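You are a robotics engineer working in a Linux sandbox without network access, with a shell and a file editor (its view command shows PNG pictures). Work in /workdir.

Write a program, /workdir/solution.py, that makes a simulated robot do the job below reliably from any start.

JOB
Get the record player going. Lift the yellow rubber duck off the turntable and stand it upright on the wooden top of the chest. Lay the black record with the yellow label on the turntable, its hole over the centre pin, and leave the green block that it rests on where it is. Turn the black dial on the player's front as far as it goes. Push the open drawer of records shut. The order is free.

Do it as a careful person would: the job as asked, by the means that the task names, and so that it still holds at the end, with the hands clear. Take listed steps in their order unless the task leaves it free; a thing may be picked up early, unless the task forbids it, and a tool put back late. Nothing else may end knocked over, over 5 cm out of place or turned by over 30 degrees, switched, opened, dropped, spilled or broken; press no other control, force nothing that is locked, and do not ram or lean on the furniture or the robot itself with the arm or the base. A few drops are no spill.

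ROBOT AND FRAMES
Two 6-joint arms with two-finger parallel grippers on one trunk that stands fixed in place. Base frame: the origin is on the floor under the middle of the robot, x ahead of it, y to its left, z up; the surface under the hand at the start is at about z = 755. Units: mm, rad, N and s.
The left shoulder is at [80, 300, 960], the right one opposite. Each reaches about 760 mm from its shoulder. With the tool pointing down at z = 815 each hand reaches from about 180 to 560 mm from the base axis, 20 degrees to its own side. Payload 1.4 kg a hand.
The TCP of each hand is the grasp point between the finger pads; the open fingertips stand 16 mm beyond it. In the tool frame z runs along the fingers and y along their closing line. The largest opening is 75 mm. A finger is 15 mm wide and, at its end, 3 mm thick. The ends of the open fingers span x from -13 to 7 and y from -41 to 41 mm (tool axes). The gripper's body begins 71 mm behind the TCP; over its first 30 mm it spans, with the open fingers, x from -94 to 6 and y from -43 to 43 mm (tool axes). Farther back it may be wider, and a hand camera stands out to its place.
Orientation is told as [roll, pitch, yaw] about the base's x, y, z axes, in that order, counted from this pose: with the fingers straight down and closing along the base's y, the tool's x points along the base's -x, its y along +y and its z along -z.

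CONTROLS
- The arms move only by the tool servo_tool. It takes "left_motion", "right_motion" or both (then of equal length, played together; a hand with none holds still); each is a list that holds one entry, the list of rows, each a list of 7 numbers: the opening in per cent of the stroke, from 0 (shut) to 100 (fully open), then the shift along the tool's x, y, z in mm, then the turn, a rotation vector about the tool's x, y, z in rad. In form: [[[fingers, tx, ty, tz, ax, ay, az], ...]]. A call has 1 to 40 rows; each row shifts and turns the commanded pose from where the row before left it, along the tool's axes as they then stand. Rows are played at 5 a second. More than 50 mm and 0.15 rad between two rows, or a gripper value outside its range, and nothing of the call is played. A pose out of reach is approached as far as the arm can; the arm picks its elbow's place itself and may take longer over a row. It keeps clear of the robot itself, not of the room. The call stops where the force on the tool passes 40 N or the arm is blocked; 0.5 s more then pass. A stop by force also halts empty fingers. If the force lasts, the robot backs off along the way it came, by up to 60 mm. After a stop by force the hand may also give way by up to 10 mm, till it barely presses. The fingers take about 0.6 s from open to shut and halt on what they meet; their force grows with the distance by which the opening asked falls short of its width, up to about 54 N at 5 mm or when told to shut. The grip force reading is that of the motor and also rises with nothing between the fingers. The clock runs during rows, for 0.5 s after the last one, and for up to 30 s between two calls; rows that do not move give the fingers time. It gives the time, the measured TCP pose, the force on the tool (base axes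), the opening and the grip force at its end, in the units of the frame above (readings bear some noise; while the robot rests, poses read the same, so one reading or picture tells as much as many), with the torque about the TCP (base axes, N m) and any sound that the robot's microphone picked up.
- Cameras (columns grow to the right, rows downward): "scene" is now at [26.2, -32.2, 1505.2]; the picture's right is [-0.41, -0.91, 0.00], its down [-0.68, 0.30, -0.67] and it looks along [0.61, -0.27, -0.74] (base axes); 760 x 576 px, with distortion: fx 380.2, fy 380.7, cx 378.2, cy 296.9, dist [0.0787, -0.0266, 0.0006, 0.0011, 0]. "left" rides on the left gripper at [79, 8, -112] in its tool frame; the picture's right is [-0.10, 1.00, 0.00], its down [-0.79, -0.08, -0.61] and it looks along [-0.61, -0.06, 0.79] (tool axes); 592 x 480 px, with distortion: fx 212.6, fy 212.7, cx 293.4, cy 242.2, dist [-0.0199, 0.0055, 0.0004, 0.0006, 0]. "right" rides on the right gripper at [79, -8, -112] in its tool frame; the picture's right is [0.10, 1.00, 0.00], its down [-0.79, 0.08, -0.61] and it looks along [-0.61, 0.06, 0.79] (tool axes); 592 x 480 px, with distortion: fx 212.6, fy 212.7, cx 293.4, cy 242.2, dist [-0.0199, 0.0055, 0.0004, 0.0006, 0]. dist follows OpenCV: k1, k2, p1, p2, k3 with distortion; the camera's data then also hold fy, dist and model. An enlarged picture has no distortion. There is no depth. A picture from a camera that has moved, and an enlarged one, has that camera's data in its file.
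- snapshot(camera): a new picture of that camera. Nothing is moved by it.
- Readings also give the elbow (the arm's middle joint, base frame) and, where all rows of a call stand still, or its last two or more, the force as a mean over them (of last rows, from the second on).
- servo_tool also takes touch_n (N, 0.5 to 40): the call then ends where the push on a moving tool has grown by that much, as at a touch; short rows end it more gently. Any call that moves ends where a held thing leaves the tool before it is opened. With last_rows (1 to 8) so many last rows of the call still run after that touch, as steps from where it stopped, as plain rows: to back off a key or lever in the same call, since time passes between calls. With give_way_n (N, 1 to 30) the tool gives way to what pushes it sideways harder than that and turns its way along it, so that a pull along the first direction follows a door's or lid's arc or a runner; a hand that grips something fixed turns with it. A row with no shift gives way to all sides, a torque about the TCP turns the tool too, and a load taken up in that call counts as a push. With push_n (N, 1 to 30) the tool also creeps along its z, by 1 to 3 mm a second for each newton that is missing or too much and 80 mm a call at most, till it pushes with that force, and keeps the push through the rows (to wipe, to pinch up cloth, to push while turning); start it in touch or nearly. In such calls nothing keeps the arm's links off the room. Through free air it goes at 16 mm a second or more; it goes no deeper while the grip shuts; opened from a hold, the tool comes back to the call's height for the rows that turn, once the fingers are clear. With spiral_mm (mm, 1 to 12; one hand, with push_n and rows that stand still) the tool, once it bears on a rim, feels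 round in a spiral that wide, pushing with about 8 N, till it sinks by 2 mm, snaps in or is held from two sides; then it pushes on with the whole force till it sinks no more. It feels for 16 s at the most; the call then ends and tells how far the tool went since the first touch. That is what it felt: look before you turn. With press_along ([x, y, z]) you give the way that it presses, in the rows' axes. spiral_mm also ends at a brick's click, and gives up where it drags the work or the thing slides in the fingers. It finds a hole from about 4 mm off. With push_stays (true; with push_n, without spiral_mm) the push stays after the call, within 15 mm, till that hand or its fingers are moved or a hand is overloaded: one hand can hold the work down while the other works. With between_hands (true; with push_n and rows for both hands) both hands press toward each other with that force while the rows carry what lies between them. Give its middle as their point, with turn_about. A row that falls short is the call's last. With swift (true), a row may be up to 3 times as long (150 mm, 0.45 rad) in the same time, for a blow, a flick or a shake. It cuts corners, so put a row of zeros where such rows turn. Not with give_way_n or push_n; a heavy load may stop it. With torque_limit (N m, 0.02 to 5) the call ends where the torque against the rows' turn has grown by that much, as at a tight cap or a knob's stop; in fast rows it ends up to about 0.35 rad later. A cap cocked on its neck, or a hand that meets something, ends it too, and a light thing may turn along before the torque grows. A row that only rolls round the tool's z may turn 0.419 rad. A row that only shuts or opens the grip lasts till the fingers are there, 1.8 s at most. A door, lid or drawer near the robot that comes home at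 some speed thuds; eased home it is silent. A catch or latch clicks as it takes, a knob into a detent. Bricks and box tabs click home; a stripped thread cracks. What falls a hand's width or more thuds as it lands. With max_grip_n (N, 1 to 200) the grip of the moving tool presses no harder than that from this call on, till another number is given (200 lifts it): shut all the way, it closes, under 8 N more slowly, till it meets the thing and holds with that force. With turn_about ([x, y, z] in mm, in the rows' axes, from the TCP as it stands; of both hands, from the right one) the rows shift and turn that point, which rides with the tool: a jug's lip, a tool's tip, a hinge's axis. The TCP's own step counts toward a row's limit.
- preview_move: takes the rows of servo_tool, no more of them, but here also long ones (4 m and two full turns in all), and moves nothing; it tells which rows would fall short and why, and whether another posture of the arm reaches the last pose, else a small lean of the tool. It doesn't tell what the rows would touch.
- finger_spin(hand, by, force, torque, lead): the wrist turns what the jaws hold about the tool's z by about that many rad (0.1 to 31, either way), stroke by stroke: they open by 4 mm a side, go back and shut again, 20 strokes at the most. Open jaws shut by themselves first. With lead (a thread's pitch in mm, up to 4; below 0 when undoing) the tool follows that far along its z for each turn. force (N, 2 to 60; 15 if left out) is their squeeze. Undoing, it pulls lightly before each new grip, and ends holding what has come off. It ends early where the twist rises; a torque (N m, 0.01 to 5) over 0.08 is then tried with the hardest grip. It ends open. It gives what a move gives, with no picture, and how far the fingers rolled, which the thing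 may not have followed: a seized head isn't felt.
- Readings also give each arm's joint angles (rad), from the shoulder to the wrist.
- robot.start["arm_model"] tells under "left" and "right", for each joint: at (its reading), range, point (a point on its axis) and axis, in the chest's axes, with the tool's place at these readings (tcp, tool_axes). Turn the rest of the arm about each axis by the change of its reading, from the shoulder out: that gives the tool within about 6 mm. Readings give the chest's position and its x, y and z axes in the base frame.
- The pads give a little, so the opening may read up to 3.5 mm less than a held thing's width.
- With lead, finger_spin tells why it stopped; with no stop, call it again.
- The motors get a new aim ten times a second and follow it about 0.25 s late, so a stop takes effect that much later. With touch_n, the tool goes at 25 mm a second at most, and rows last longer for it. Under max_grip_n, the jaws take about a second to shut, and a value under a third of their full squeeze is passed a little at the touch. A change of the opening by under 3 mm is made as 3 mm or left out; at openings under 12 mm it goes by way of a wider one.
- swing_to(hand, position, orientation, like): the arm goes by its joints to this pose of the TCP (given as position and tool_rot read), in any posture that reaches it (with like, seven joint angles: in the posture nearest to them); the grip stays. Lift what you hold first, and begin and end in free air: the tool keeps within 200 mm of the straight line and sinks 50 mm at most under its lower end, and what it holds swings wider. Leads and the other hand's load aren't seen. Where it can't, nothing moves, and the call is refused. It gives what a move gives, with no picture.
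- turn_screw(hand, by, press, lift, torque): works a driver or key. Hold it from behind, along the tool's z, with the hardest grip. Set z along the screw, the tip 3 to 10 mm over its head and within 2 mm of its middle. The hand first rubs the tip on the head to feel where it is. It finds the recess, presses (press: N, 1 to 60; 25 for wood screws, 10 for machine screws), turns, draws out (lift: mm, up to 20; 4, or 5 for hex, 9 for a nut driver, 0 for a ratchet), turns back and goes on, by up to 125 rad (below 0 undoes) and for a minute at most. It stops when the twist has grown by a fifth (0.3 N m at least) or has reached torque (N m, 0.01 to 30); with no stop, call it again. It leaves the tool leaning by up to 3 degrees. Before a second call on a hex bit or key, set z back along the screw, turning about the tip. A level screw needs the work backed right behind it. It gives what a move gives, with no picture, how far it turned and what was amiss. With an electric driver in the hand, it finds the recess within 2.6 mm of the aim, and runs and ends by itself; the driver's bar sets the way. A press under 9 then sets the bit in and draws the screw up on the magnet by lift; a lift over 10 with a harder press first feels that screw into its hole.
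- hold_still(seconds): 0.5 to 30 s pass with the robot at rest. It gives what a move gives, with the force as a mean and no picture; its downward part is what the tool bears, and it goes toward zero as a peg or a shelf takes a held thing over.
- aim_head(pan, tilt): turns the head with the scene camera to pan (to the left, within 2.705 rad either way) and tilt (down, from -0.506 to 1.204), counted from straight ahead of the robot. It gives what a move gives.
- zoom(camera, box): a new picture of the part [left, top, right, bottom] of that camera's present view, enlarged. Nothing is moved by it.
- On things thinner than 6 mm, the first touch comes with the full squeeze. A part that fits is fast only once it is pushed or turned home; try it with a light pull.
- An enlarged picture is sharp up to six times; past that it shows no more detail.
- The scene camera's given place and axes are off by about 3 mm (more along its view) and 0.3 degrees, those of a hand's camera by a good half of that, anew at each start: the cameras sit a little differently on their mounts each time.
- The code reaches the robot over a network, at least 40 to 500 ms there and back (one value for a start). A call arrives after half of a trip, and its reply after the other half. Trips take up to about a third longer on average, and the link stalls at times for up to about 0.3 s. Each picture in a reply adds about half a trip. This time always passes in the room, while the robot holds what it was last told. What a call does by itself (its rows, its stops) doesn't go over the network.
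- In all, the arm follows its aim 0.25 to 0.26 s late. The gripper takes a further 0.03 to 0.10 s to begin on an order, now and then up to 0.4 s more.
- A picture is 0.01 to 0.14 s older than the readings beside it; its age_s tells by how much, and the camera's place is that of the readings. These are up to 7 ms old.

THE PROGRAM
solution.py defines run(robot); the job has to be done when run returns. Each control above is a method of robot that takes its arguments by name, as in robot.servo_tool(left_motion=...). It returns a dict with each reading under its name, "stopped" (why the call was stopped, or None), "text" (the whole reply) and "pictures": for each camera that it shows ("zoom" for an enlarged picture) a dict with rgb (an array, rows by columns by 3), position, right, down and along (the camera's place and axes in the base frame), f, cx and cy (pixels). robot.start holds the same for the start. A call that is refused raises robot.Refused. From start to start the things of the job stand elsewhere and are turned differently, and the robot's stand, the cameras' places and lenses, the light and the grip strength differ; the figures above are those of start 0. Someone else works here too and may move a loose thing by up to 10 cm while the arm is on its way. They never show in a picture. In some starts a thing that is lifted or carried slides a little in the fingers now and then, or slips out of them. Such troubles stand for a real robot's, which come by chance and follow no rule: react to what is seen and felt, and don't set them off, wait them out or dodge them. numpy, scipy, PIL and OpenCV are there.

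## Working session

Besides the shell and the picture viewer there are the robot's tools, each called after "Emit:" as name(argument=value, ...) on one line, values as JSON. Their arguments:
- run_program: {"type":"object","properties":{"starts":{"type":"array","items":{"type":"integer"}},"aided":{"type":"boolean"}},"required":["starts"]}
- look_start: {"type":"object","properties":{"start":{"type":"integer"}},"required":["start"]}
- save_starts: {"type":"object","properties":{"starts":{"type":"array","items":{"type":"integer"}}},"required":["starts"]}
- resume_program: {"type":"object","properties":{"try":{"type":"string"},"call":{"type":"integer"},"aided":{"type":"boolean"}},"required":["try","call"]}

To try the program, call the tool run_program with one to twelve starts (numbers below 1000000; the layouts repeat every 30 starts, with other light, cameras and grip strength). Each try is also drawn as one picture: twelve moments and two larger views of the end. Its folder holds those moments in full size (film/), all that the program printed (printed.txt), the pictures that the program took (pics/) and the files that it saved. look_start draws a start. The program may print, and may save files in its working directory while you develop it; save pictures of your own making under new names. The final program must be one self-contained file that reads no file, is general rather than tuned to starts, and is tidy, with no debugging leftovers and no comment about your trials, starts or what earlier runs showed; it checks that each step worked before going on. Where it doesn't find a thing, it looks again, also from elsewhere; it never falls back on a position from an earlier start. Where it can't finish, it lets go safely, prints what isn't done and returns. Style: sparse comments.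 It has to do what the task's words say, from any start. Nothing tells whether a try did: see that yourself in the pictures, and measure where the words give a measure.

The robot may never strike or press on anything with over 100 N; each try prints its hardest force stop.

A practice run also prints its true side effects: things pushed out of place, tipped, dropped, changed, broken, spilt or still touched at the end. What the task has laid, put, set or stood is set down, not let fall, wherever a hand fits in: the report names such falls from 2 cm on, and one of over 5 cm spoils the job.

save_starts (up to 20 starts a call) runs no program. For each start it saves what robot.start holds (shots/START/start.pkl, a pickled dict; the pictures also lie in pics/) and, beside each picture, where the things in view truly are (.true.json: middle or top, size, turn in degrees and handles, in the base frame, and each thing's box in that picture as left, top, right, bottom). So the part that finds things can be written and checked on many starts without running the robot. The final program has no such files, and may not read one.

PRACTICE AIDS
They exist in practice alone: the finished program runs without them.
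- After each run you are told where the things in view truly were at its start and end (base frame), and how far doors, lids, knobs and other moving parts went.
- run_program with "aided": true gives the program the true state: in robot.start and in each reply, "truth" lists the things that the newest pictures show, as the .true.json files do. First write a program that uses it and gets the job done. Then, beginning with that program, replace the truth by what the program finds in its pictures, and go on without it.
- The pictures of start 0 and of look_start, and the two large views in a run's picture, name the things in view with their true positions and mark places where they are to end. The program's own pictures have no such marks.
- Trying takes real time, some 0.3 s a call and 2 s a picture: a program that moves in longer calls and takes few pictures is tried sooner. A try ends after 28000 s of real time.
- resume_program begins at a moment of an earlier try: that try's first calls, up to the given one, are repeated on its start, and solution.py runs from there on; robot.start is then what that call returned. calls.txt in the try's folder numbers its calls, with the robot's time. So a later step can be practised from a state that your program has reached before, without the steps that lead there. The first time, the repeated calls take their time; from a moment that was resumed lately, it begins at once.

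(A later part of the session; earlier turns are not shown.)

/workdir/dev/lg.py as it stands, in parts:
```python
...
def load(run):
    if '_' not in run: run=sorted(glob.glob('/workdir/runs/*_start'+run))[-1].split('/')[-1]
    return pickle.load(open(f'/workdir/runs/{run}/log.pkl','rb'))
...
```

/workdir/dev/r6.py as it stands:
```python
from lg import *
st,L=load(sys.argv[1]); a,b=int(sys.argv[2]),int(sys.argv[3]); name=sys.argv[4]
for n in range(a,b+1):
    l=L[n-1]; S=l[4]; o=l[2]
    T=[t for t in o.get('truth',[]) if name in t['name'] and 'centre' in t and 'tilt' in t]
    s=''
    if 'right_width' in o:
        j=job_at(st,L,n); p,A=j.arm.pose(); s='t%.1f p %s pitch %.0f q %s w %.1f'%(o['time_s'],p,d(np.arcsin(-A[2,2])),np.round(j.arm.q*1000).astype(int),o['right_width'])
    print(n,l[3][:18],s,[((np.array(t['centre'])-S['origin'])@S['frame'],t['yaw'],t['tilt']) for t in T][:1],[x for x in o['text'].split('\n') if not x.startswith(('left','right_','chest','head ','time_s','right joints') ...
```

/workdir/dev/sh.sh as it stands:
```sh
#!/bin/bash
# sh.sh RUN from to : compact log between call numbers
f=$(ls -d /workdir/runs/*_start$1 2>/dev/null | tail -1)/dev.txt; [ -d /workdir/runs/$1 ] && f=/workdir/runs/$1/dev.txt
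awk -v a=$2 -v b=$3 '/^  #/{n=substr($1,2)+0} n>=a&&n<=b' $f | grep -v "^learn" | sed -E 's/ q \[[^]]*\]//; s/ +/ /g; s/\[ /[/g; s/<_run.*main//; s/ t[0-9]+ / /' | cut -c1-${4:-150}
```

Emit:
run_program(starts=[53,54,55,56,57,59,60,63,66,68,69,72])

```text
start 53: the program ran to its end; ended at 242 s after 123 calls; force stops 0; side effects: none; picture: runs/014_start53/film.png
truly, at the start (base frame, mm): rubber duck middle [719.0, -113.0, 873.0], turned 127.0 degrees; music chest top top [621.0, -285.0, 752.0], turned -134.0 degrees; valse record middle [460.0, -282.0, 812.0], turned -44.0 degrees; turntable top [740.0, -80.0, 835.0], turned -134.0 degrees; record player dial middle [535.0, -82.0, 791.0], turned to 0.0 degrees (shut 0.0, open 60.0); records drawer middle [688.0, -49.0, 623.0], slid to 70.0 (shut 0.0, open 299.0); block of soap middle [460.0, -282.0, 781.0], turned -44.0 degrees; tone arm middle [654.0, -213.0, 866.0], turned to -13.6 degrees (shut -14.0, open 0.0); cards drawer middle [437.0, -407.0, 623.0], slid to 0.0 (shut 0.0, open 299.0); tone arm pivot middle [693.0, -251.0, 850.0], turned to 0.0 degrees (shut 0.0, open 36.0); record player middle [712.0, -109.0, 794.0], turned -134.0 degrees; record player cord middle [763.0, -356.0, 768.0]; turntable middle [740.0, -80.0, 830.0], turned to -0.0 degrees (shut 0.0, open 360.0); tango record middle [587.0, -83.0, 587.0], turned -36.0 degrees; maps drawer middle [437.0, -407.0, 471.0], slid to 0.0 (shut 0.0, open 299.0); java record middle [722.0, -216.0, 587.0], turned 152.0 degrees
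truly, at the end (base frame, mm): rubber duck middle [615.0, -449.0, 789.0], turned 127.0 degrees; music chest top top [621.0, -285.0, 752.0], turned -134.0 degrees; valse record middle [740.0, -81.0, 836.0], turned 97.0 degrees; turntable top [740.0, -80.0, 835.0], turned -6.0 degrees; record player dial middle [535.0, -82.0, 791.0], turned to 60.0 degrees (shut 0.0, open 60.0); records drawer middle [738.0, -98.0, 623.0], slid to -0.0 (shut 0.0, open 299.0); tone arm middle [654.0, -213.0, 866.0], turned to -13.7 degrees (shut -14.0, open 0.0); tone arm pivot middle [693.0, -251.0, 850.0], turned to 0.0 degrees (shut 0.0, open 36.0)
truly, parts that move: record player dial turns from 0 (shut) to 60 (open) degrees: 0 at the start, 0 to 60 on the way, 60 at the end; records drawer slides from 0 (shut) to 299 (open) mm: 70 at the start, -0 to 70 on the way, -0 at the end; tone arm turns from -14 (shut) to 0 (open) degrees: -13.6 at the start, -13.7 to -13.6 on the way, -13.7 at the end; cards drawer slides from 0 (shut) to 299 (open) mm: 0 at the start, 0 to 0 on the way, 0 at the end; tone arm pivot turns from 0 (shut) to 36 (open) degrees: 0 at the start, 0 to 0 on the way, 0 at the end; turntable turns from 0 (shut) to 360 (open) degrees: -0 at the start, -1.7 to 2763.3 on the way, 2763.3 at the end; maps drawer slides from 0 (shut) to 299 (open) mm: 0 at the start, 0 to 0 on the way, 0 at the end; candles drawer slides from 0 (shut) to 299 (open) mm: 0 at the start, 0 to 0 on the way, 0 at the end
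Done.

start 54: the program ran to its end; ended at 252 s after 113 calls; force stops 0; side effects: none; picture: runs/014_start54/film.png
truly, at the start (base frame, mm): rubber duck middle [730.0, -187.0, 878.0], turned 48.0 degrees; valse record middle [451.0, -395.0, 817.0], turned -51.0 degrees; turntable top [754.0, -230.0, 840.0], turned -141.0 degrees; record player dial middle [549.0, -207.0, 796.0], turned to 0.0 degrees (shut 0.0, open 60.0); records drawer middle [706.0, -192.0, 628.0], slid to 70.0 (shut 0.0, open 299.0); block of soap middle [451.0, -395.0, 786.0], turned -51.0 degrees; tone arm middle [651.0, -351.0, 870.0], turned to -13.6 degrees (shut -14.0, open 0.0); cards drawer middle [412.0, -517.0, 628.0], slid to 0.0 (shut 0.0, open 299.0); record player middle [722.0, -255.0, 798.0], turned -141.0 degrees; turntable middle [754.0, -230.0, 835.0], turned to -0.0 degrees (shut 0.0, open 360.0); tango record middle [601.0, -214.0, 591.0], turned -43.0 degrees; record player cord middle [742.0, -507.0, 773.0]; java record middle [719.0, -363.0, 591.0], turned 145.0 degrees; record player plug middle [745.0, -588.0, 856.0], turned -141.0 degrees
truly, at the end (base frame, mm): rubber duck middle [590.0, -560.0, 794.0], turned 47.0 degrees; music chest top top [610.0, -419.0, 756.0], turned -141.0 degrees; valse record middle [753.0, -229.0, 841.0], turned -72.0 degrees; turntable top [754.0, -230.0, 840.0], turned -178.0 degrees; record player dial middle [549.0, -207.0, 796.0], turned to 60.0 degrees (shut 0.0, open 60.0); records drawer middle [749.0, -247.0, 628.0], slid to -0.0 (shut 0.0, open 299.0)
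truly, parts that move: record player dial turns from 0 (shut) to 60 (open) degrees: 0 at the start, 0 to 60 on the way, 60 at the end; records drawer slides from 0 (shut) to 299 (open) mm: 70 at the start, -0 to 70 on the way, -0 at the end; tone arm turns from -14 (shut) to 0 (open) degrees: -13.6 at the start, -13.7 to -13.6 on the way, -13.7 at the end; cards drawer slides from 0 (shut) to 299 (open) mm: 0 at the start, 0 to 0 on the way, 0 at the end; turntable turns from 0 (shut) to 360 (open) degrees: -0 at the start, -1.9 to 2538.1 on the way, 2538.1 at the end; tone arm pivot turns from 0 (shut) to 36 (open) degrees: 0 at the start, 0 to 0 on the way, 0 at the end; candles drawer slides from 0 (shut) to 299 (open) mm: 0 at the start, 0 to 0 on the way, 0 at the end; maps drawer slides from 0 (shut) to 299 (open) mm: 0 at the start, 0 to 0 on the way, 0 at the end
Done.

start 55: the program ran to its end; ended at 216 s after 120 calls; force stops 0; side effects: none; picture: runs/014_start55/film.png
truly, at the start (base frame, mm): rubber duck middle [719.0, -94.0, 889.0], turned -120.0 degrees; music chest top top [631.0, -261.0, 767.0], turned -129.0 degrees; valse record middle [470.0, -271.0, 828.0], turned -39.0 degrees; turntable top [732.0, -46.0, 851.0], turned -129.0 degrees; record player dial middle [527.0, -66.0, 807.0], turned to 0.0 degrees (shut 0.0, open 60.0); records drawer middle [677.0, -20.0, 639.0], slid to 70.0 (shut 0.0, open 299.0); block of soap middle [470.0, -271.0, 797.0], turned -39.0 degrees; cards drawer middle [457.0, -398.0, 639.0], slid to 0.0 (shut 0.0, open 299.0); tone arm middle [657.0, -186.0, 881.0], turned to -13.6 degrees (shut -14.0, open 0.0); tone arm pivot middle [699.0, -220.0, 866.0], turned to 0.0 degrees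 (shut 0.0, open 36.0); record player middle [706.0, -77.0, 809.0], turned -129.0 degrees; record player cord middle [778.0, -320.0, 784.0]; record player plug middle [798.0, -398.0, 867.0], turned -129.0 degrees; tango record middle [579.0, -62.0, 602.0], turned -31.0 degrees; maps drawer middle [457.0, -398.0, 487.0], slid to 0.0 (shut 0.0, open 299.0); turntable middle [732.0, -46.0, 846.0], turned to -0.0 degrees (shut 0.0, open 360.0)
truly, at the end (base frame, mm): rubber duck middle [625.0, -392.0, 805.0], turned -109.0 degrees; music chest top top [631.0, -261.0, 767.0], turned -129.0 degrees; valse record middle [732.0, -47.0, 852.0], turned 152.0 degrees; turntable top [732.0, -46.0, 851.0], turned 46.0 degrees; record player dial middle [527.0, -66.0, 807.0], turned to 60.0 degrees (shut 0.0, open 60.0); records drawer middle [731.0, -64.0, 639.0], slid to -0.0 (shut 0.0, open 299.0); tone arm middle [657.0, -186.0, 882.0], turned to -13.7 degrees (shut -14.0, open 0.0); tone arm pivot middle [699.0, -220.0, 866.0], turned to 0.0 degrees (shut 0.0, open 36.0); turntable middle [732.0, -46.0, 846.0], turned to 4504.2 degrees (shut 0.0, open 360.0); block of soap middle [470.0, -271.0, 797.0], turned -39.0 degrees; record player middle [706.0, -77.0, 809.0], turned -129.0 degrees
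truly, parts that move: record player dial turns from 0 (shut) to 60 (open) degrees: 0 at the start, 0 to 60 on the way, 60 at the end; records drawer slides from 0 (shut) to 299 (open) mm: 70 at the start, -0 to 70 on the way, -0 at the end; cards drawer slides from 0 (shut) to 299 (open) mm: 0 at the start, 0 to 0 on the way, 0 at the end; tone arm turns from -14 (shut) to 0 (open) degrees: -13.6 at the start, -13.7 to -13.6 on the way, -13.7 at the end; tone arm pivot turns from 0 (shut) to 36 (open) degrees: 0 at the start, 0 to 0 on the way, 0 at the end; maps drawer slides from 0 (shut) to 299 (open) mm: 0 at the start, 0 to 0 on the way, 0 at the end; turntable turns from 0 (shut) to 360 (open) degrees: -0 at the start, -0.5 to 4504.2 on the way, 4504.2 at the end; candles drawer slides from 0 (shut) to 299 (open) mm: 0 at the start, 0 to 0 on the way, 0 at the end
sight_duck MOVED 
Done.

start 56: the program ran to its end; ended at 225 s after 115 calls; force stops 0; side effects: none; picture: runs/014_start56/film.png
truly, at the start (base frame, mm): rubber duck middle [711.0, -88.0, 876.0], turned 101.0 degrees; valse record middle [452.0, -332.0, 815.0], turned -44.0 degrees; turntable top [730.0, -127.0, 838.0], turned -134.0 degrees; record player dial middle [524.0, -132.0, 794.0], turned to 0.0 degrees (shut 0.0, open 60.0); records drawer middle [678.0, -97.0, 626.0], slid to 70.0 (shut 0.0, open 299.0); block of soap middle [452.0, -332.0, 784.0], turned -44.0 degrees; tone arm middle [645.0, -261.0, 868.0], turned to -13.6 degrees (shut -14.0, open 0.0); tone arm pivot middle [685.0, -298.0, 853.0], turned to 0.0 degrees (shut 0.0, open 36.0); cards drawer middle [430.0, -458.0, 626.0], slid to 0.0 (shut 0.0, open 299.0); record player middle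 [702.0, -156.0, 796.0], turned -134.0 degrees; turntable middle [730.0, -127.0, 833.0], turned to -0.0 degrees (shut 0.0, open 360.0); tango record middle [576.0, -132.0, 589.0], turned -36.0 degrees; record player plug middle [769.0, -483.0, 854.0], turned -134.0 degrees; java record middle [713.0, -264.0, 589.0], turned 152.0 degrees; maps drawer middle [430.0, -458.0, 474.0], slid to 0.0 (shut 0.0, open 299.0)
truly, at the end (base frame, mm): rubber duck middle [624.0, -476.0, 792.0], turned 98.0 degrees; music chest top top [613.0, -334.0, 754.0], turned -134.0 degrees; valse record middle [730.0, -127.0, 839.0], turned -156.0 degrees; turntable top [730.0, -127.0, 838.0], turned 92.0 degrees; record player dial middle [524.0, -132.0, 794.0], turned to 60.0 degrees (shut 0.0, open 60.0); records drawer middle [728.0, -145.0, 626.0], slid to -0.0 (shut 0.0, open 299.0); block of soap middle [452.0, -332.0, 784.0], turned -44.0 degrees; cards drawer middle [430.0, -458.0, 626.0], slid to 0.0 (shut 0.0, open 299.0); tone arm middle [645.0, -261.0, 869.0], turned to -13.7 degrees (shut -14.0, open 0.0); tone arm pivot middle [685.0, -298.0, 853.0], turned to 0.0 degrees (shut 0.0, open 36.0); record player plug middle [769.0, -483.0, 854.0], turned -134.0 degrees; record player cord middle [756.0, -403.0, 771.0]; maps drawer middle [430.0, -458.0, 474.0], slid to 0.0 (shut 0.0, open 299.0)
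truly, parts that move: record player dial turns from 0 (shut) to 60 (open) degrees: 0 at the start, 0 to 60 on the way, 60 at the end; records drawer slides from 0 (shut) to 299 (open) mm: 70 at the start, -0 to 70 on the way, -0 at the end; tone arm turns from -14 (shut) to 0 (open) degrees: -13.6 at the start, -13.7 to -13.6 on the way, -13.7 at the end; tone arm pivot turns from 0 (shut) to 36 (open) degrees: 0 at the start, 0 to 0 on the way, 0 at the end; cards drawer slides from 0 (shut) to 299 (open) mm: 0 at the start, 0 to 0 on the way, 0 at the end; turntable turns from 0 (shut) to 360 (open) degrees: -0 at the start, -1.9 to 4881.9 on the way, 4881.9 at the end; maps drawer slides from 0 (shut) to 299 (open) mm: 0 at the start, 0 to 0 on the way, 0 at the end; candles drawer slides from 0 (shut) to 299 (open) mm: 0 at the start, 0 to 0 on the way, 0 at the end
Done.

start 57: the program ran to its end; ended at 243 s after 114 calls; force stops 0; side effects: none; picture: runs/014_start57/film.png
truly, at the start (base frame, mm): rubber duck middle [580.0, -579.0, 883.0], turned -31.0 degrees; music chest top top [323.0, -678.0, 761.0], turned -173.0 degrees; valse record middle [200.0, -575.0, 821.0], turned -83.0 degrees; turntable top [545.0, -593.0, 844.0], turned -173.0 degrees; record player dial middle [383.0, -466.0, 800.0], turned to 0.0 degrees (shut 0.0, open 60.0); records drawer middle [524.0, -536.0, 632.0], slid to 70.0 (shut 0.0, open 299.0); block of soap middle [200.0, -575.0, 790.0], turned -83.0 degrees; tone arm middle [394.0, -642.0, 875.0], turned to -13.6 degrees (shut -14.0, open 0.0); tone arm pivot middle [401.0, -696.0, 859.0], turned to 0.0 degrees (shut 0.0, open 36.0); cards drawer middle [103.0, -658.0, 632.0], slid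 to 0.0 (shut 0.0, open 299.0); record player cord middle [390.0, -823.0, 777.0]; record player middle [505.0, -598.0, 803.0], turned -173.0 degrees; record player plug middle [350.0, -893.0, 860.0], turned -173.0 degrees; turntable middle [545.0, -593.0, 839.0], turned to 0.0 degrees (shut 0.0, open 360.0); tango record middle [423.0, -499.0, 596.0], turned -75.0 degrees; maps drawer middle [103.0, -658.0, 480.0], slid to 0.0 (shut 0.0, open 299.0)
truly, at the end (base frame, mm): rubber duck middle [234.0, -769.0, 798.0], turned -31.0 degrees; music chest top top [323.0, -678.0, 761.0], turned -173.0 degrees; valse record middle [544.0, -593.0, 845.0], turned 44.0 degrees; turntable top [545.0, -593.0, 844.0], turned -100.0 degrees; records drawer middle [532.0, -605.0, 632.0], slid to -0.0 (shut 0.0, open 299.0)
truly, parts that move: record player dial turns from 0 (shut) to 60 (open) degrees: 0 at the start, 0 to 60 on the way, 60 at the end; records drawer slides from 0 (shut) to 299 (open) mm: 70 at the start, -0 to 70 on the way, -0 at the end; tone arm turns from -14 (shut) to 0 (open) degrees: -13.6 at the start, -13.7 to -13.6 on the way, -13.7 at the end; tone arm pivot turns from 0 (shut) to 36 (open) degrees: 0 at the start, 0 to 0 on the way, 0 at the end; cards drawer slides from 0 (shut) to 299 (open) mm: 0 at the start, 0 to 0 on the way, 0 at the end; turntable turns from 0 (shut) to 360 (open) degrees: 0 at the start, -0.5 to 2542.2 on the way, 2542.2 at the end; maps drawer slides from 0 (shut) to 299 (open) mm: 0 at the start, 0 to 0 on the way, 0 at the end; candles drawer slides from 0 (shut) to 299 (open) mm: 0 at the start, 0 to 0 on the way, 0 at the end
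Done.

start 59: the program ran to its end; ended at 242 s after 115 calls; force stops 0; side effects: none; picture: runs/014_start59/film.png
truly, at the start (base frame, mm): rubber duck middle [463.0, -604.0, 872.0], turned 96.0 degrees; music chest top top [256.0, -710.0, 751.0], turned -178.0 degrees; valse record middle [143.0, -595.0, 811.0], turned -88.0 degrees; turntable top [484.0, -645.0, 834.0], turned -178.0 degrees; record player dial middle [335.0, -504.0, 790.0], turned to 0.0 degrees (shut 0.0, open 60.0); records drawer middle [468.0, -587.0, 622.0], slid to 70.0 (shut 0.0, open 299.0); block of soap middle [143.0, -595.0, 780.0], turned -88.0 degrees; tone arm middle [330.0, -681.0, 865.0], turned to -13.6 degrees (shut -14.0, open 0.0); tone arm pivot middle [332.0, -735.0, 849.0], turned to 0.0 degrees (shut 0.0, open 36.0); record player middle [444.0, -647.0, 793.0], turned -178.0 degrees; turntable middle [484.0, -645.0, 829.0], turned to 0.0 degrees (shut 0.0, open 360.0); record player plug middle [262.0, -926.0, 850.0], turned -178.0 degrees; record player cord middle [308.0, -860.0, 767.0]; cards drawer middle [39.0, -669.0, 622.0], slid to 0.0 (shut 0.0, open 299.0)
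truly, at the end (base frame, mm): rubber duck middle [170.0, -823.0, 788.0], turned 95.0 degrees; music chest top top [256.0, -710.0, 751.0], turned -178.0 degrees; valse record middle [485.0, -646.0, 835.0], turned 74.0 degrees; turntable top [484.0, -645.0, 834.0], turned 40.0 degrees; record player dial middle [335.0, -504.0, 790.0], turned to 60.0 degrees (shut 0.0, open 60.0); records drawer middle [470.0, -657.0, 622.0], slid to -0.0 (shut 0.0, open 299.0); block of soap middle [143.0, -595.0, 780.0], turned -88.0 degrees; cards drawer middle [39.0, -669.0, 622.0], slid to 0.0 (shut 0.0, open 299.0); tone arm middle [330.0, -681.0, 865.0], turned to -13.7 degrees (shut -14.0, open 0.0)
truly, parts that move: record player dial turns from 0 (shut) to 60 (open) degrees: 0 at the start, 0 to 60 on the way, 60 at the end; records drawer slides from 0 (shut) to 299 (open) mm: 70 at the start, -0 to 70 on the way, -0 at the end; tone arm turns from -14 (shut) to 0 (open) degrees: -13.6 at the start, -13.7 to -13.6 on the way, -13.7 at the end; tone arm pivot turns from 0 (shut) to 36 (open) degrees: 0 at the start, 0 to 0 on the way, 0 at the end; turntable turns from 0 (shut) to 360 (open) degrees: 0 at the start, -0.2 to 2364 on the way, 2364 at the end; cards drawer slides from 0 (shut) to 299 (open) mm: 0 at the start, 0 to 0 on the way, 0 at the end; turntable turns from 0 (shut) to 360 (open) degrees: 0 at the start, 0 to 0 on the way, 0 at the end; candles drawer slides from 0 (shut) to 299 (open) mm: 0 at the start, 0 to 0 on the way, 0 at the end
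Done.

start 60: the program ran to its end; ended at 287 s after 177 calls; force stops 1, the hardest at 40 N; side effects: none; picture: runs/014_start60/film.png
truly, at the start (base frame, mm): rubber duck middle [789.0, -113.0, 876.0], turned 90.0 degrees; music chest top top [692.0, -283.0, 755.0], turned -129.0 degrees; valse record middle [531.0, -294.0, 816.0], turned -39.0 degrees; turntable top [794.0, -69.0, 839.0], turned -129.0 degrees; record player dial middle [589.0, -88.0, 795.0], turned to 0.0 degrees (shut 0.0, open 60.0); records drawer middle [739.0, -42.0, 626.0], slid to 70.0 (shut 0.0, open 299.0); block of soap middle [531.0, -294.0, 785.0], turned -39.0 degrees; cards drawer middle [519.0, -420.0, 626.0], slid to 0.0 (shut 0.0, open 299.0); tone arm middle [719.0, -208.0, 869.0], turned to -13.6 degrees (shut -14.0, open 0.0); tone arm pivot middle [761.0, -243.0, 854.0], turned to 0.0 degrees (shut 0.0, open 36.0); record player middle [768.0, -100.0, 797.0], turned -129.0 degrees; tango record middle [641.0, -85.0, 590.0], turned -31.0 degrees; maps drawer middle [519.0, -420.0, 474.0], slid to 0.0 (shut 0.0, open 299.0)
truly, at the end (base frame, mm): rubber duck middle [661.0, -412.0, 792.0], turned 3.0 degrees; music chest top top [692.0, -283.0, 755.0], turned -129.0 degrees; valse record middle [793.0, -69.0, 840.0], turned -138.0 degrees; turntable top [794.0, -69.0, 839.0], turned 112.0 degrees; record player dial middle [589.0, -88.0, 795.0], turned to 60.0 degrees (shut 0.0, open 60.0); records drawer middle [793.0, -87.0, 626.0], slid to 0.0 (shut 0.0, open 299.0); tone arm middle [719.0, -208.0, 869.0], turned to -13.7 degrees (shut -14.0, open 0.0)
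truly, parts that move: record player dial turns from 0 (shut) to 60 (open) degrees: 0 at the start, 0 to 60 on the way, 60 at the end; records drawer slides from 0 (shut) to 299 (open) mm: 70 at the start, 0 to 70 on the way, 0 at the end; cards drawer slides from 0 (shut) to 299 (open) mm: 0 at the start, 0 to 0 on the way, 0 at the end; tone arm turns from -14 (shut) to 0 (open) degrees: -13.6 at the start, -13.7 to -13.6 on the way, -13.7 at the end; tone arm pivot turns from 0 (shut) to 36 (open) degrees: 0 at the start, 0 to 0 on the way, 0 at the end; maps drawer slides from 0 (shut) to 299 (open) mm: 0 at the start, 0 to 0 on the way, 0 at the end; turntable turns from 0 (shut) to 360 (open) degrees: 0 at the start, -0.6 to 2287 on the way, 2287 at the end; candles drawer slides from 0 (shut) to 299 (open) mm: 0 at the start, 0 to 0 on the way, 0 at the end
Done.

start 63: the program ran to its end; ended at 221 s after 115 calls; force stops 0; side effects: none; picture: runs/014_start63/film.png
truly, at the start (base frame, mm): rubber duck middle [720.0, -21.0, 881.0], turned 114.0 degrees; music chest top top [649.0, -214.0, 759.0], turned -132.0 degrees; valse record middle [488.0, -216.0, 820.0], turned -42.0 degrees; turntable top [762.0, -5.0, 843.0], turned -132.0 degrees; record player dial middle [556.0, -14.0, 799.0], turned to 0.0 degrees (shut 0.0, open 60.0); records drawer middle [709.0, 24.0, 631.0], slid to 70.0 (shut 0.0, open 299.0); block of soap middle [488.0, -216.0, 789.0], turned -42.0 degrees; cards drawer middle [469.0, -342.0, 631.0], slid to 0.0 (shut 0.0, open 299.0); tone arm middle [680.0, -141.0, 874.0], turned to -13.6 degrees (shut -14.0, open 0.0); tone arm pivot middle [720.0, -177.0, 858.0], turned to 0.0 degrees (shut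 0.0, open 36.0); record player cord middle [794.0, -280.0, 776.0]; record player plug middle [809.0, -360.0, 859.0], turned -132.0 degrees; maps drawer middle [469.0, -342.0, 479.0], slid to 0.0 (shut 0.0, open 299.0); record player middle [735.0, -35.0, 802.0], turned -132.0 degrees
truly, at the end (base frame, mm): rubber duck middle [658.0, -361.0, 797.0], turned 117.0 degrees; music chest top top [649.0, -214.0, 759.0], turned -132.0 degrees; valse record middle [762.0, -5.0, 844.0], turned 47.0 degrees; turntable top [762.0, -5.0, 843.0], turned 27.0 degrees; record player dial middle [556.0, -14.0, 799.0], turned to 60.0 degrees (shut 0.0, open 60.0); records drawer middle [760.0, -23.0, 631.0], slid to -0.0 (shut 0.0, open 299.0); tone arm middle [680.0, -141.0, 874.0], turned to -13.7 degrees (shut -14.0, open 0.0); tone arm pivot middle [720.0, -177.0, 858.0], turned to 0.0 degrees (shut 0.0, open 36.0); block of soap middle [488.0, -216.0, 789.0], turned -42.0 degrees
truly, parts that move: record player dial turns from 0 (shut) to 60 (open) degrees: 0 at the start, 0 to 60 on the way, 60 at the end; records drawer slides from 0 (shut) to 299 (open) mm: 70 at the start, -0 to 70 on the way, -0 at the end; cards drawer slides from 0 (shut) to 299 (open) mm: 0 at the start, 0 to 0 on the way, 0 at the end; tone arm turns from -14 (shut) to 0 (open) degrees: -13.6 at the start, -13.7 to -13.6 on the way, -13.7 at the end; tone arm pivot turns from 0 (shut) to 36 (open) degrees: 0 at the start, 0 to 0 on the way, 0 at the end; maps drawer slides from 0 (shut) to 299 (open) mm: 0 at the start, 0 to 0 on the way, 0 at the end; turntable turns from 0 (shut) to 360 (open) degrees: 0 at the start, -2.9 to 2181.8 on the way, 2181.8 at the end; candles drawer slides from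 0 (shut) to 299 (open) mm: 0 at the start, 0 to 0 on the way, 0 at the end
Done.

start 66: the program ran to its end; ended at 273 s after 128 calls; force stops 0; side effects: none; picture: runs/014_start66/film.png
truly, at the start (base frame, mm): rubber duck middle [725.0, -4.0, 875.0], turned 122.0 degrees; music chest top top [640.0, -248.0, 753.0], turned -132.0 degrees; valse record middle [478.0, -252.0, 814.0], turned -42.0 degrees; turntable top [749.0, -38.0, 837.0], turned -132.0 degrees; record player dial middle [544.0, -49.0, 793.0], turned to 0.0 degrees (shut 0.0, open 60.0); records drawer middle [696.0, -9.0, 625.0], slid to 70.0 (shut 0.0, open 299.0); block of soap middle [478.0, -252.0, 783.0], turned -42.0 degrees; cards drawer middle [461.0, -378.0, 625.0], slid to 0.0 (shut 0.0, open 299.0); tone arm middle [669.0, -174.0, 868.0], turned to -13.6 degrees (shut -14.0, open 0.0); tone arm pivot middle [710.0, -210.0, 852.0], turned to 0.0 degrees (shut 0.0, open 36.0); record player cord middle [785.0, -313.0, 770.0]; record player plug middle [801.0, -392.0, 853.0], turned -132.0 degrees; record player middle [723.0, -68.0, 795.0], turned -132.0 degrees; maps drawer middle [461.0, -378.0, 473.0], slid to 0.0 (shut 0.0, open 299.0); tango record middle [596.0, -48.0, 588.0], turned -34.0 degrees; turntable middle [749.0, -38.0, 832.0], turned to -0.0 degrees (shut 0.0, open 360.0)
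truly, at the end (base frame, mm): rubber duck middle [668.0, -381.0, 791.0], turned 159.0 degrees; music chest top top [640.0, -248.0, 753.0], turned -132.0 degrees; valse record middle [750.0, -38.0, 838.0], turned 172.0 degrees; turntable top [749.0, -38.0, 837.0], turned 105.0 degrees; record player dial middle [544.0, -49.0, 793.0], turned to 60.0 degrees (shut 0.0, open 60.0); records drawer middle [748.0, -56.0, 625.0], slid to -0.0 (shut 0.0, open 299.0); block of soap middle [478.0, -252.0, 783.0], turned -42.0 degrees; record player plug middle [801.0, -392.0, 853.0], turned -132.0 degrees; tone arm pivot middle [710.0, -210.0, 852.0], turned to 0.0 degrees (shut 0.0, open 36.0); tone arm middle [669.0, -174.0, 868.0], turned to -13.7 degrees (shut -14.0, open 0.0); record player cord middle [785.0, -313.0, 770.0]; cards drawer middle [461.0, -378.0, 625.0], slid to 0.0 (shut 0.0, open 299.0); record player middle [723.0, -68.0, 795.0], turned -132.0 degrees; turntable middle [749.0, -38.0, 832.0], turned to 5883.4 degrees (shut 0.0, open 360.0)
truly, parts that move: record player dial turns from 0 (shut) to 60 (open) degrees: 0 at the start, 0 to 60 on the way, 60 at the end; records drawer slides from 0 (shut) to 299 (open) mm: 70 at the start, -0 to 70 on the way, -0 at the end; cards drawer slides from 0 (shut) to 299 (open) mm: 0 at the start, 0 to 0 on the way, 0 at the end; tone arm turns from -14 (shut) to 0 (open) degrees: -13.6 at the start, -13.7 to -13.6 on the way, -13.7 at the end; tone arm pivot turns from 0 (shut) to 36 (open) degrees: 0 at the start, 0 to 0 on the way, 0 at the end; maps drawer slides from 0 (shut) to 299 (open) mm: 0 at the start, 0 to 0 on the way, 0 at the end; turntable turns from 0 (shut) to 360 (open) degrees: -0 at the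 start, -40.2 to 5883.4 on the way, 5883.4 at the end; candles drawer slides from 0 (shut) to 299 (open) mm: 0 at the start, 0 to 0 on the way, 0 at the end
Done.

start 68: the program ran to its end; ended at 267 s after 128 calls; force stops 0; side effects: none; picture: runs/014_start68/film.png
truly, at the start (base frame, mm): rubber duck middle [708.0, -84.0, 872.0], turned 108.0 degrees; music chest top top [633.0, -265.0, 750.0], turned -132.0 degrees; valse record middle [472.0, -269.0, 811.0], turned -42.0 degrees; record player dial middle [538.0, -66.0, 790.0], turned to 0.0 degrees (shut 0.0, open 60.0); records drawer middle [690.0, -26.0, 622.0], slid to 70.0 (shut 0.0, open 299.0); block of soap middle [472.0, -269.0, 780.0], turned -42.0 degrees
truly, at the end (base frame, mm): rubber duck middle [634.0, -407.0, 788.0], turned 50.0 degrees; music chest top top [633.0, -265.0, 750.0], turned -132.0 degrees; valse record middle [743.0, -56.0, 835.0], turned 44.0 degrees; turntable top [743.0, -55.0, 834.0], turned -38.0 degrees; record player dial middle [538.0, -66.0, 790.0], turned to 60.0 degrees (shut 0.0, open 60.0); records drawer middle [742.0, -73.0, 622.0], slid to -0.0 (shut 0.0, open 299.0); tone arm middle [662.0, -191.0, 865.0], turned to -13.7 degrees (shut -14.0, open 0.0); tone arm pivot middle [703.0, -227.0, 849.0], turned to 0.0 degrees (shut 0.0, open 36.0); turntable middle [743.0, -55.0, 829.0], turned to 4585.9 degrees (shut 0.0, open 360.0)
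truly, parts that move: record player dial turns from 0 (shut) to 60 (open) degrees: 0 at the start, 0 to 60 on the way, 60 at the end; records drawer slides from 0 (shut) to 299 (open) mm: 70 at the start, -0 to 70 on the way, -0 at the end; tone arm turns from -14 (shut) to 0 (open) degrees: -13.6 at the start, -13.7 to -13.6 on the way, -13.7 at the end; tone arm pivot turns from 0 (shut) to 36 (open) degrees: 0 at the start, 0 to 0 on the way, 0 at the end; cards drawer slides from 0 (shut) to 299 (open) mm: 0 at the start, 0 to 0 on the way, 0 at the end; turntable turns from 0 (shut) to 360 (open) degrees: -0 at the start, -0 to 61 on the way, 57.7 at the end; turntable turns from 0 (shut) to 360 (open) degrees: -0 at the start, -0 to 4585.9 on the way, 4585.9 at the end; candles drawer slides from 0 (shut) to 299 (open) mm: 0 at the start, 0 to 0 on the way, 0 at the end
Done.

start 69: the program ran to its end; ended at 362 s after 154 calls; force stops 0; side effects: none; picture: runs/014_start69/film.png
truly, at the start (base frame, mm): rubber duck middle [791.0, -38.0, 879.0], turned -37.0 degrees; music chest top top [646.0, -286.0, 758.0], turned -129.0 degrees; valse record middle [485.0, -297.0, 819.0], turned -39.0 degrees; turntable top [747.0, -72.0, 842.0], turned -129.0 degrees; record player dial middle [542.0, -92.0, 798.0], turned to 0.0 degrees (shut 0.0, open 60.0); records drawer middle [692.0, -45.0, 629.0], slid to 70.0 (shut 0.0, open 299.0); block of soap middle [485.0, -297.0, 788.0], turned -39.0 degrees; tone arm middle [672.0, -211.0, 872.0], turned to -13.6 degrees (shut -14.0, open 0.0); cards drawer middle [473.0, -424.0, 629.0], slid to 0.0 (shut 0.0, open 299.0); tone arm pivot middle [714.0, -245.0, 857.0], turned to 0.0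 degrees (shut 0.0, open 36.0); record player middle [721.0, -103.0, 800.0], turned -129.0 degrees; record player cord middle [794.0, -345.0, 775.0]; tango record middle [594.0, -88.0, 593.0], turned -31.0 degrees; turntable middle [747.0, -72.0, 836.0], turned to 0.0 degrees (shut 0.0, open 360.0); record player plug middle [813.0, -423.0, 858.0], turned -129.0 degrees; maps drawer middle [473.0, -424.0, 477.0], slid to 0.0 (shut 0.0, open 299.0)
truly, at the end (base frame, mm): rubber duck middle [333.0, -437.0, 795.0], turned 78.0 degrees; music chest top top [646.0, -286.0, 758.0], turned -129.0 degrees; valse record middle [747.0, -71.0, 843.0], turned -106.0 degrees; turntable top [747.0, -72.0, 842.0], turned -74.0 degrees; record player dial middle [542.0, -92.0, 798.0], turned to 60.0 degrees (shut 0.0, open 60.0); records drawer middle [746.0, -89.0, 629.0], slid to -0.0 (shut 0.0, open 299.0); block of soap middle [485.0, -297.0, 788.0], turned -39.0 degrees; cards drawer middle [473.0, -424.0, 629.0], slid to 0.0 (shut 0.0, open 299.0); record player plug middle [813.0, -423.0, 858.0], turned -129.0 degrees; tone arm pivot middle [714.0, -245.0, 857.0], turned to 0.0 degrees (shut 0.0, open 36.0); tone arm middle [672.0, -211.0, 872.0], turned to -13.7 degrees (shut -14.0, open 0.0); record player cord middle [794.0, -345.0, 775.0]
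truly, parts that move: record player dial turns from 0 (shut) to 60 (open) degrees: 0 at the start, 0 to 60 on the way, 60 at the end; records drawer slides from 0 (shut) to 299 (open) mm: 70 at the start, 0 to 70 on the way, -0 at the end; tone arm turns from -14 (shut) to 0 (open) degrees: -13.6 at the start, -13.7 to -13.6 on the way, -13.7 at the end; cards drawer slides from 0 (shut) to 299 (open) mm: 0 at the start, 0 to 0 on the way, 0 at the end; tone arm pivot turns from 0 (shut) to 36 (open) degrees: 0 at the start, 0 to 0 on the way, 0 at the end; turntable turns from 0 (shut) to 360 (open) degrees: 0 at the start, -148.7 to 2171.6 on the way, 2171.6 at the end; maps drawer slides from 0 (shut) to 299 (open) mm: 0 at the start, 0 to 0 on the way, 0 at the end; candles drawer slides from 0 (shut) to 299 (open) mm: 0 at the start, 0 to 0 on the way, 0 at the end
Done.

start 72: the program ran to its end; ended at 313 s after 139 calls; force stops 0; side effects: none; picture: runs/014_start72/film.png
truly, at the start (base frame, mm): rubber duck middle [772.0, -92.0, 887.0], turned -95.0 degrees; music chest top top [648.0, -270.0, 765.0], turned -131.0 degrees; valse record middle [487.0, -277.0, 826.0], turned -41.0 degrees; turntable top [754.0, -57.0, 849.0], turned -131.0 degrees; record player dial middle [549.0, -73.0, 805.0], turned to 0.0 degrees (shut 0.0, open 60.0); records drawer middle [700.0, -30.0, 636.0], slid to 70.0 (shut 0.0, open 299.0); block of soap middle [487.0, -277.0, 795.0], turned -41.0 degrees; cards drawer middle [472.0, -403.0, 636.0], slid to 0.0 (shut 0.0, open 299.0); tone arm middle [676.0, -195.0, 879.0], turned to -13.6 degrees (shut -14.0, open 0.0); tone arm pivot middle [718.0, -230.0, 864.0], turned to 0.0 degrees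 (shut 0.0, open 36.0); record player middle [728.0, -88.0, 807.0], turned -131.0 degrees; record player cord middle [795.0, -331.0, 782.0]; maps drawer middle [472.0, -403.0, 484.0], slid to 0.0 (shut 0.0, open 299.0); tango record middle [601.0, -70.0, 600.0], turned -33.0 degrees; record player plug middle [813.0, -410.0, 865.0], turned -131.0 degrees; turntable middle [754.0, -57.0, 843.0], turned to 0.0 degrees (shut 0.0, open 360.0)
truly, at the end (base frame, mm): rubber duck middle [666.0, -417.0, 802.0], turned -168.0 degrees; music chest top top [648.0, -270.0, 765.0], turned -131.0 degrees; valse record middle [754.0, -58.0, 850.0], turned 21.0 degrees; turntable top [754.0, -57.0, 849.0], turned -160.0 degrees; record player dial middle [549.0, -73.0, 805.0], turned to 60.0 degrees (shut 0.0, open 60.0); records drawer middle [753.0, -75.0, 636.0], slid to -0.0 (shut 0.0, open 299.0); tone arm middle [676.0, -195.0, 879.0], turned to -13.7 degrees (shut -14.0, open 0.0); tone arm pivot middle [718.0, -230.0, 864.0], turned to 0.0 degrees (shut 0.0, open 36.0); turntable middle [754.0, -57.0, 843.0], turned to 4709.3 degrees (shut 0.0, open 360.0); block of soap middle [487.0, -277.0, 795.0], turned -41.0 degrees; record player middle [728.0, -88.0, 807.0], turned -131.0 degrees
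truly, parts that move: record player dial turns from 0 (shut) to 60 (open) degrees: 0 at the start, 0 to 60 on the way, 60 at the end; records drawer slides from 0 (shut) to 299 (open) mm: 70 at the start, -0 to 70 on the way, -0 at the end; cards drawer slides from 0 (shut) to 299 (open) mm: 0 at the start, 0 to 0 on the way, 0 at the end; tone arm turns from -14 (shut) to 0 (open) degrees: -13.6 at the start, -13.7 to -13.6 on the way, -13.7 at the end; tone arm pivot turns from 0 (shut) to 36 (open) degrees: 0 at the start, 0 to 0 on the way, 0 at the end; maps drawer slides from 0 (shut) to 299 (open) mm: 0 at the start, 0 to 0 on the way, 0 at the end; turntable turns from 0 (shut) to 360 (open) degrees: 0 at the start, 0 to 4709.3 on the way, 4709.3 at the end; candles drawer slides from 0 (shut) to 299 (open) mm: 0 at the start, 0 to 0 on the way, 0 at the end
Done.
```

```bash
cd /workdir/dev; f(){ grep -v learn | sed -E 's/ +/ /g; s/\[ /[/g; s/<_run.*main//' | cut -c1-${1:-170}; }; grep -B9 -A8 "MOVED" ../runs/014_start55/dev.txt | f 120; echo; grep -B9 -A5 "stopped\|force" ../runs/014_start60/dev.txt | f 230
```

```text
fit_duck 0.88 [45.7 19.2 85.2] 8 
best the duck 16
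 #33 t72 line<reach_for_duck<pick_duck< 3 p [99.7 14.1 176.5] F [7 -7 -1] T [2 -4 6] w 74.9 0 q [13 83 115 10 98 -24] 
 #34 t72 settle<line<reach_for_duck<pic 1 p [99.7 16.4 176. ] F [3 -3 2] T [0 -11 -3] w 74.9 0 q [12 83 115 8 98 -24] 
 #35 snapshot right sight_player<sight_duck<reach_ 
fit_player 44/54 [0. 0. 0.] [0.6 -0.3 0.6] strain 0 
fit_duck 0.63 [45.9 19.8 86.5] 7 
find_duck 0.82 [27.4 25.7 85.9] -14 
sight_duck MOVED 
best the duck 15
 #36 t78 go<reach_for_duck<pick_duck<mo 17 p [74.1 -39.9 211.3] F [7 -2 -1] T [4 1 7] w 74.9 0 q [47 73 118 16 213 51] 
go [75. -36.9 209.4] az 119 pitch 26 yz 10.8 
 #37 snapshot right sight_player<sight_duck<reach_ 
fit_player 68/93 [-0.1 0.2 0.2] [-0.9 -2.1 0.7] strain 1 
fit_duck 0.79 [35.5 27.1 82.3] 24 
best the duck -6

fit_player 216/248 [0.2 0.2 0.2] [0. -1.8 4.3] strain 1 
best the drawer 54
 #15 t30 grip<shut_drawer 1 p [128.4 -289.4 174.1] F [3 1 -1] T [0 4 -1] w 0.3 0 q [92 84 130 38 257 -76] 
 #16 t37 go<shut_drawer 30 p [73. -281.5 -114.8] F [8 1 6] T [-5 3 9] w 0.3 0 q [88 169 102 -51 284 165] 
go [74.1 -282.2 -117.2] az 105 pitch 10 yz 58.5 
 #17 t40 line<shut_drawer 14 p [59.9 -223.2 -120.7] F [6 -9 6] T [0 -6 -12] w 0.3 0 q [74 176 95 -69 262 144] 
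 #18 t42 urge<shut_drawer 4 p [60.1 -211.8 -121.1] F [5 -10 6] T [7 -5 -11] w 0.3 0 q [72 176 94 -70 259 141] 
 #19 t43 urge<shut_drawer 5 p [60.2 -198.1 -119.9] F [0 -8 1] T [1 -4 -10] w 0.3 0 q [69 177 93 -72 256 139] 
 #20 t46 urge<shut_drawer 7 p [62. -180. -120.8] F [2 0 2] T [-3 2 12] w 0.3 0 q [65 178 92 -73 251 138] stopped in row 7 (right hand): the force on the tool passed its limit at 40 N (the readings are from after the stop); the com
 #21 t47 line<shut_drawer 4 p [78.2 -224.5 -104.9] F [-3 2 -5] T [-2 4 6] w 0.3 0 q [77 168 105 -66 276 151] 
 #22 t53 park<survey 27 p [248.6 -137. 490.3] F [-3 0 0] T [1 20 -8] w 0.3 0 q [26 -3 163 -1 160 0] 
 #23 snapshot scene scan<survey 
 #24 zoom scene scan<survey 
fit_player 289/316 [-0. 0. -0.] [-0.1 0.1 0. ] strain 0 
```

```bash
cd /workdir/dev; ./sh.sh 55 29 33 | cut -c1-120; ./sh.sh 55 37 50 | cut -c1-120; python r6.py 60 19 20 xx;  python lg.py 55 4 400 32 35 37 40
```

```text
 #29 zoom scene scan<survey 
drawer_gap 0.0 
survey duck [44.6 19.2 84.7] 15 record [340.3 -59.3 61.1] n [0. 0.] drawer 0.0 [2.1s]
helpful_turn 0 [1.0s]
 #30 grip<pick_duck<move_duck 1 p [210.4 -57.4 444.9] F [0 0 0] T [0 4 3] w 74.9 0 
best the duck 15
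 #31 go<reach_for_duck<pick_duck<mo 12 p [126.3 14.2 208.5] F [3 -3 1] T [-1 -5 -9] w 74.9 0 
go [126.5 16.4 208.2] az 174 pitch 26 yz 5.4 
 #32 snapshot right sight_player<sight_duck<reach_ 
fit_player 68/111 [0.2 0. -0.1] [0.7 2.6 0.8] strain 1 
fit_player 68/111 [0.2 -0. -0. ] [0.3 3.4 0.9] strain 0 
fit_duck 0.88 [45.7 19.2 85.2] 8 
best the duck 16
 #33 line<reach_for_duck<pick_duck< 3 p [99.7 14.1 176.5] F [7 -7 -1] T [2 -4 6] w 74.9 0 
 #37 snapshot right sight_player<sight_duck<reach_ 
fit_player 68/93 [-0.1 0.2 0.2] [-0.9 -2.1 0.7] strain 1 
fit_duck 0.79 [35.5 27.1 82.3] 24 
best the duck -6
 #38 line<reach_for_duck<pick_duck< 4 p [68.7 -5.7 173.3] F [10 -5 -1] T [-1 -6 -1] w 74.9 0 
 #39 settle<line<reach_for_duck<pic 1 p [69.2 -0.9 175. ] F [1 -1 0] T [-6 -2 1] w 74.9 0 
 #40 settle<line<reach_for_duck<pic 1 p [67.4 -3.7 170.6] F [3 -2 1] T [-2 4 4] w 74.9 0 
 #41 snapshot right sight_player<sight_duck<reach_ 
fit_player 61/92 [-0. 0. 0.] [-0.1 -0.4 0.5] strain 0 
fit_player 65/93 [-0.1 -0.2 0.2] [0.3 -1.5 1.7] strain 0 
fit_duck 0.85 [39.2 26.3 82.3] 16 
 #42 line<reach_for_duck<pick_duck< 6 p [53.1 30.4 138.4] F [12 -8 0] T [4 9 1] w 74.9 0 
 #43 grip<pick_duck<move_duck 1 p [53.1 30.7 138.8] F [9 -5 1] T [-1 1 3] w 46.0 18 
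 #44 line<pick_duck<move_duck 4 p [57.3 19.1 181. ] F [0 2 -3] T [3 6 4] w 46.0 17 
best a free place for the duck 29
duck_spot [350. 150. 56.5] az 129 pitch 26 yz 10.6 [1.8s]
 #45 go<move_duck 27 p [351.9 145. 92.6] F [-1 2 2] T [-9 -1 -2] w 46.0 18 
 #46 settle<go<move_duck 1 p [351.7 145.5 90.8] F [1 -4 0] T [-2 -2 -5] w 46.0 17 
 #47 settle<go<move_duck 1 p [350.6 150.9 96.2] F [1 -4 0] T [1 3 5] w 46.0 17 
go [350. 150. 96.5] az 129 pitch 26 yz 10.6 
 #48 line<move_duck 4 p [352.5 144.9 59.2] F [0 -1 2] T [-5 0 -6] w 46.0 18 
 #49 settle<line<move_duck 1 p [352.3 147.3 60.8] F [3 -6 1] T [-1 -2 3] w 46.0 17 
 #50 settle<line<move_duck 1 p [351.3 149.6 63.8] F [2 -4 1] T [-6 -2 1] w 46.0 17 
19 urge<shut_drawer t43.4 p [  60.2 -198.1 -119.9] pitch 11 q [ 693 1770  927 -717 2562 1389] w 0.3 [] []
20 urge<shut_drawer t45.5 p [  62.  -180.  -120.8] pitch 12 q [ 653 1775  920 -728 2508 1377] w 0.3 [] ['heard: thud', 'stops so far: 1, the hardest at 40 N', 'stopped in row 7 (right hand): the force on the tool passed its limit at 40 N (the readings are from after the stop); the commanded pose is now the measured one']Traceback (most recent call last):
  File "/workdir/dev/lg.py", line 43, in <module>
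    st,L=load(sys.argv[1]); tile([bgr(pic(L,int(n))) for n in sys.argv[4:]],int(sys.argv[2]),int(sys.argv[3]))
                                      ~~~^^^^^^^^^^
  File "/workdir/dev/lg.py", line 13, in pic
    p=list(L[n-1][2]['pictures'].values())[0]
      ~~~~~~~~~~~~~~~~~~~~~~~~~~~~~~~~~~~~^^^
IndexError: list index out of range
```

```bash
cd /workdir/dev; python lg.py 55 4 400 32 35 37 41; python - <<'E'
from lg import *
import os
for run in sorted(os.listdir('/workdir/runs')):
    if run<'012' or not os.path.exists(f'/workdir/runs/{run}/log.pkl'): continue
    st,L=load(run)
    h=[(n,l[3][:22],l[2]['heard']) for n,l in enumerate(L,1) if l[2].get('heard') and not l[3].startswith('turn_dial')]
    if h: print(run,h)
E
```

```text
012_start30 [(20, 'urge<shut_drawer', 'thud')]
012_start31 [(20, 'urge<shut_drawer', 'thud')]
012_start33 [(20, 'urge<shut_drawer', 'thud')]
012_start41 [(20, 'urge<shut_drawer', 'thud')]
013_start36 [(20, 'urge<shut_drawer', 'thud')]
013_start38 [(19, 'urge<shut_drawer', 'thud')]
013_start42 [(19, 'urge<shut_drawer', 'thud')]
013_start43 [(20, 'urge<shut_drawer', 'thud')]
013_start44 [(20, 'urge<shut_drawer', 'thud')]
013_start46 [(21, 'urge<shut_drawer', 'thud')]
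013_start47 [(21, 'urge<shut_drawer', 'thud')]
013_start50 [(19, 'urge<shut_drawer', 'thud')]
013_start52 [(20, 'urge<shut_drawer', 'thud')]
013_start58 [(20, 'urge<shut_drawer', 'thud')]
013_start61 [(19, 'urge<shut_drawer', 'thud')]
013_start77 [(20, 'urge<shut_drawer', 'thud')]
014_start54 [(20, 'urge<shut_drawer', 'thud')]
014_start55 [(19, 'urge<shut_drawer', 'thud')]
014_start56 [(20, 'urge<shut_drawer', 'thud')]
014_start60 [(20, 'urge<shut_drawer', 'thud')]
014_start63 [(21, 'urge<shut_drawer', 'thud')]
014_start66 [(20, 'urge<shut_drawer', 'thud')]
014_start68 [(19, 'urge<shut_drawer', 'thud')]
014_start69 [(19, 'urge<shut_drawer', 'thud')]
014_start72 [(19, 'urge<shut_drawer', 'thud')]
```

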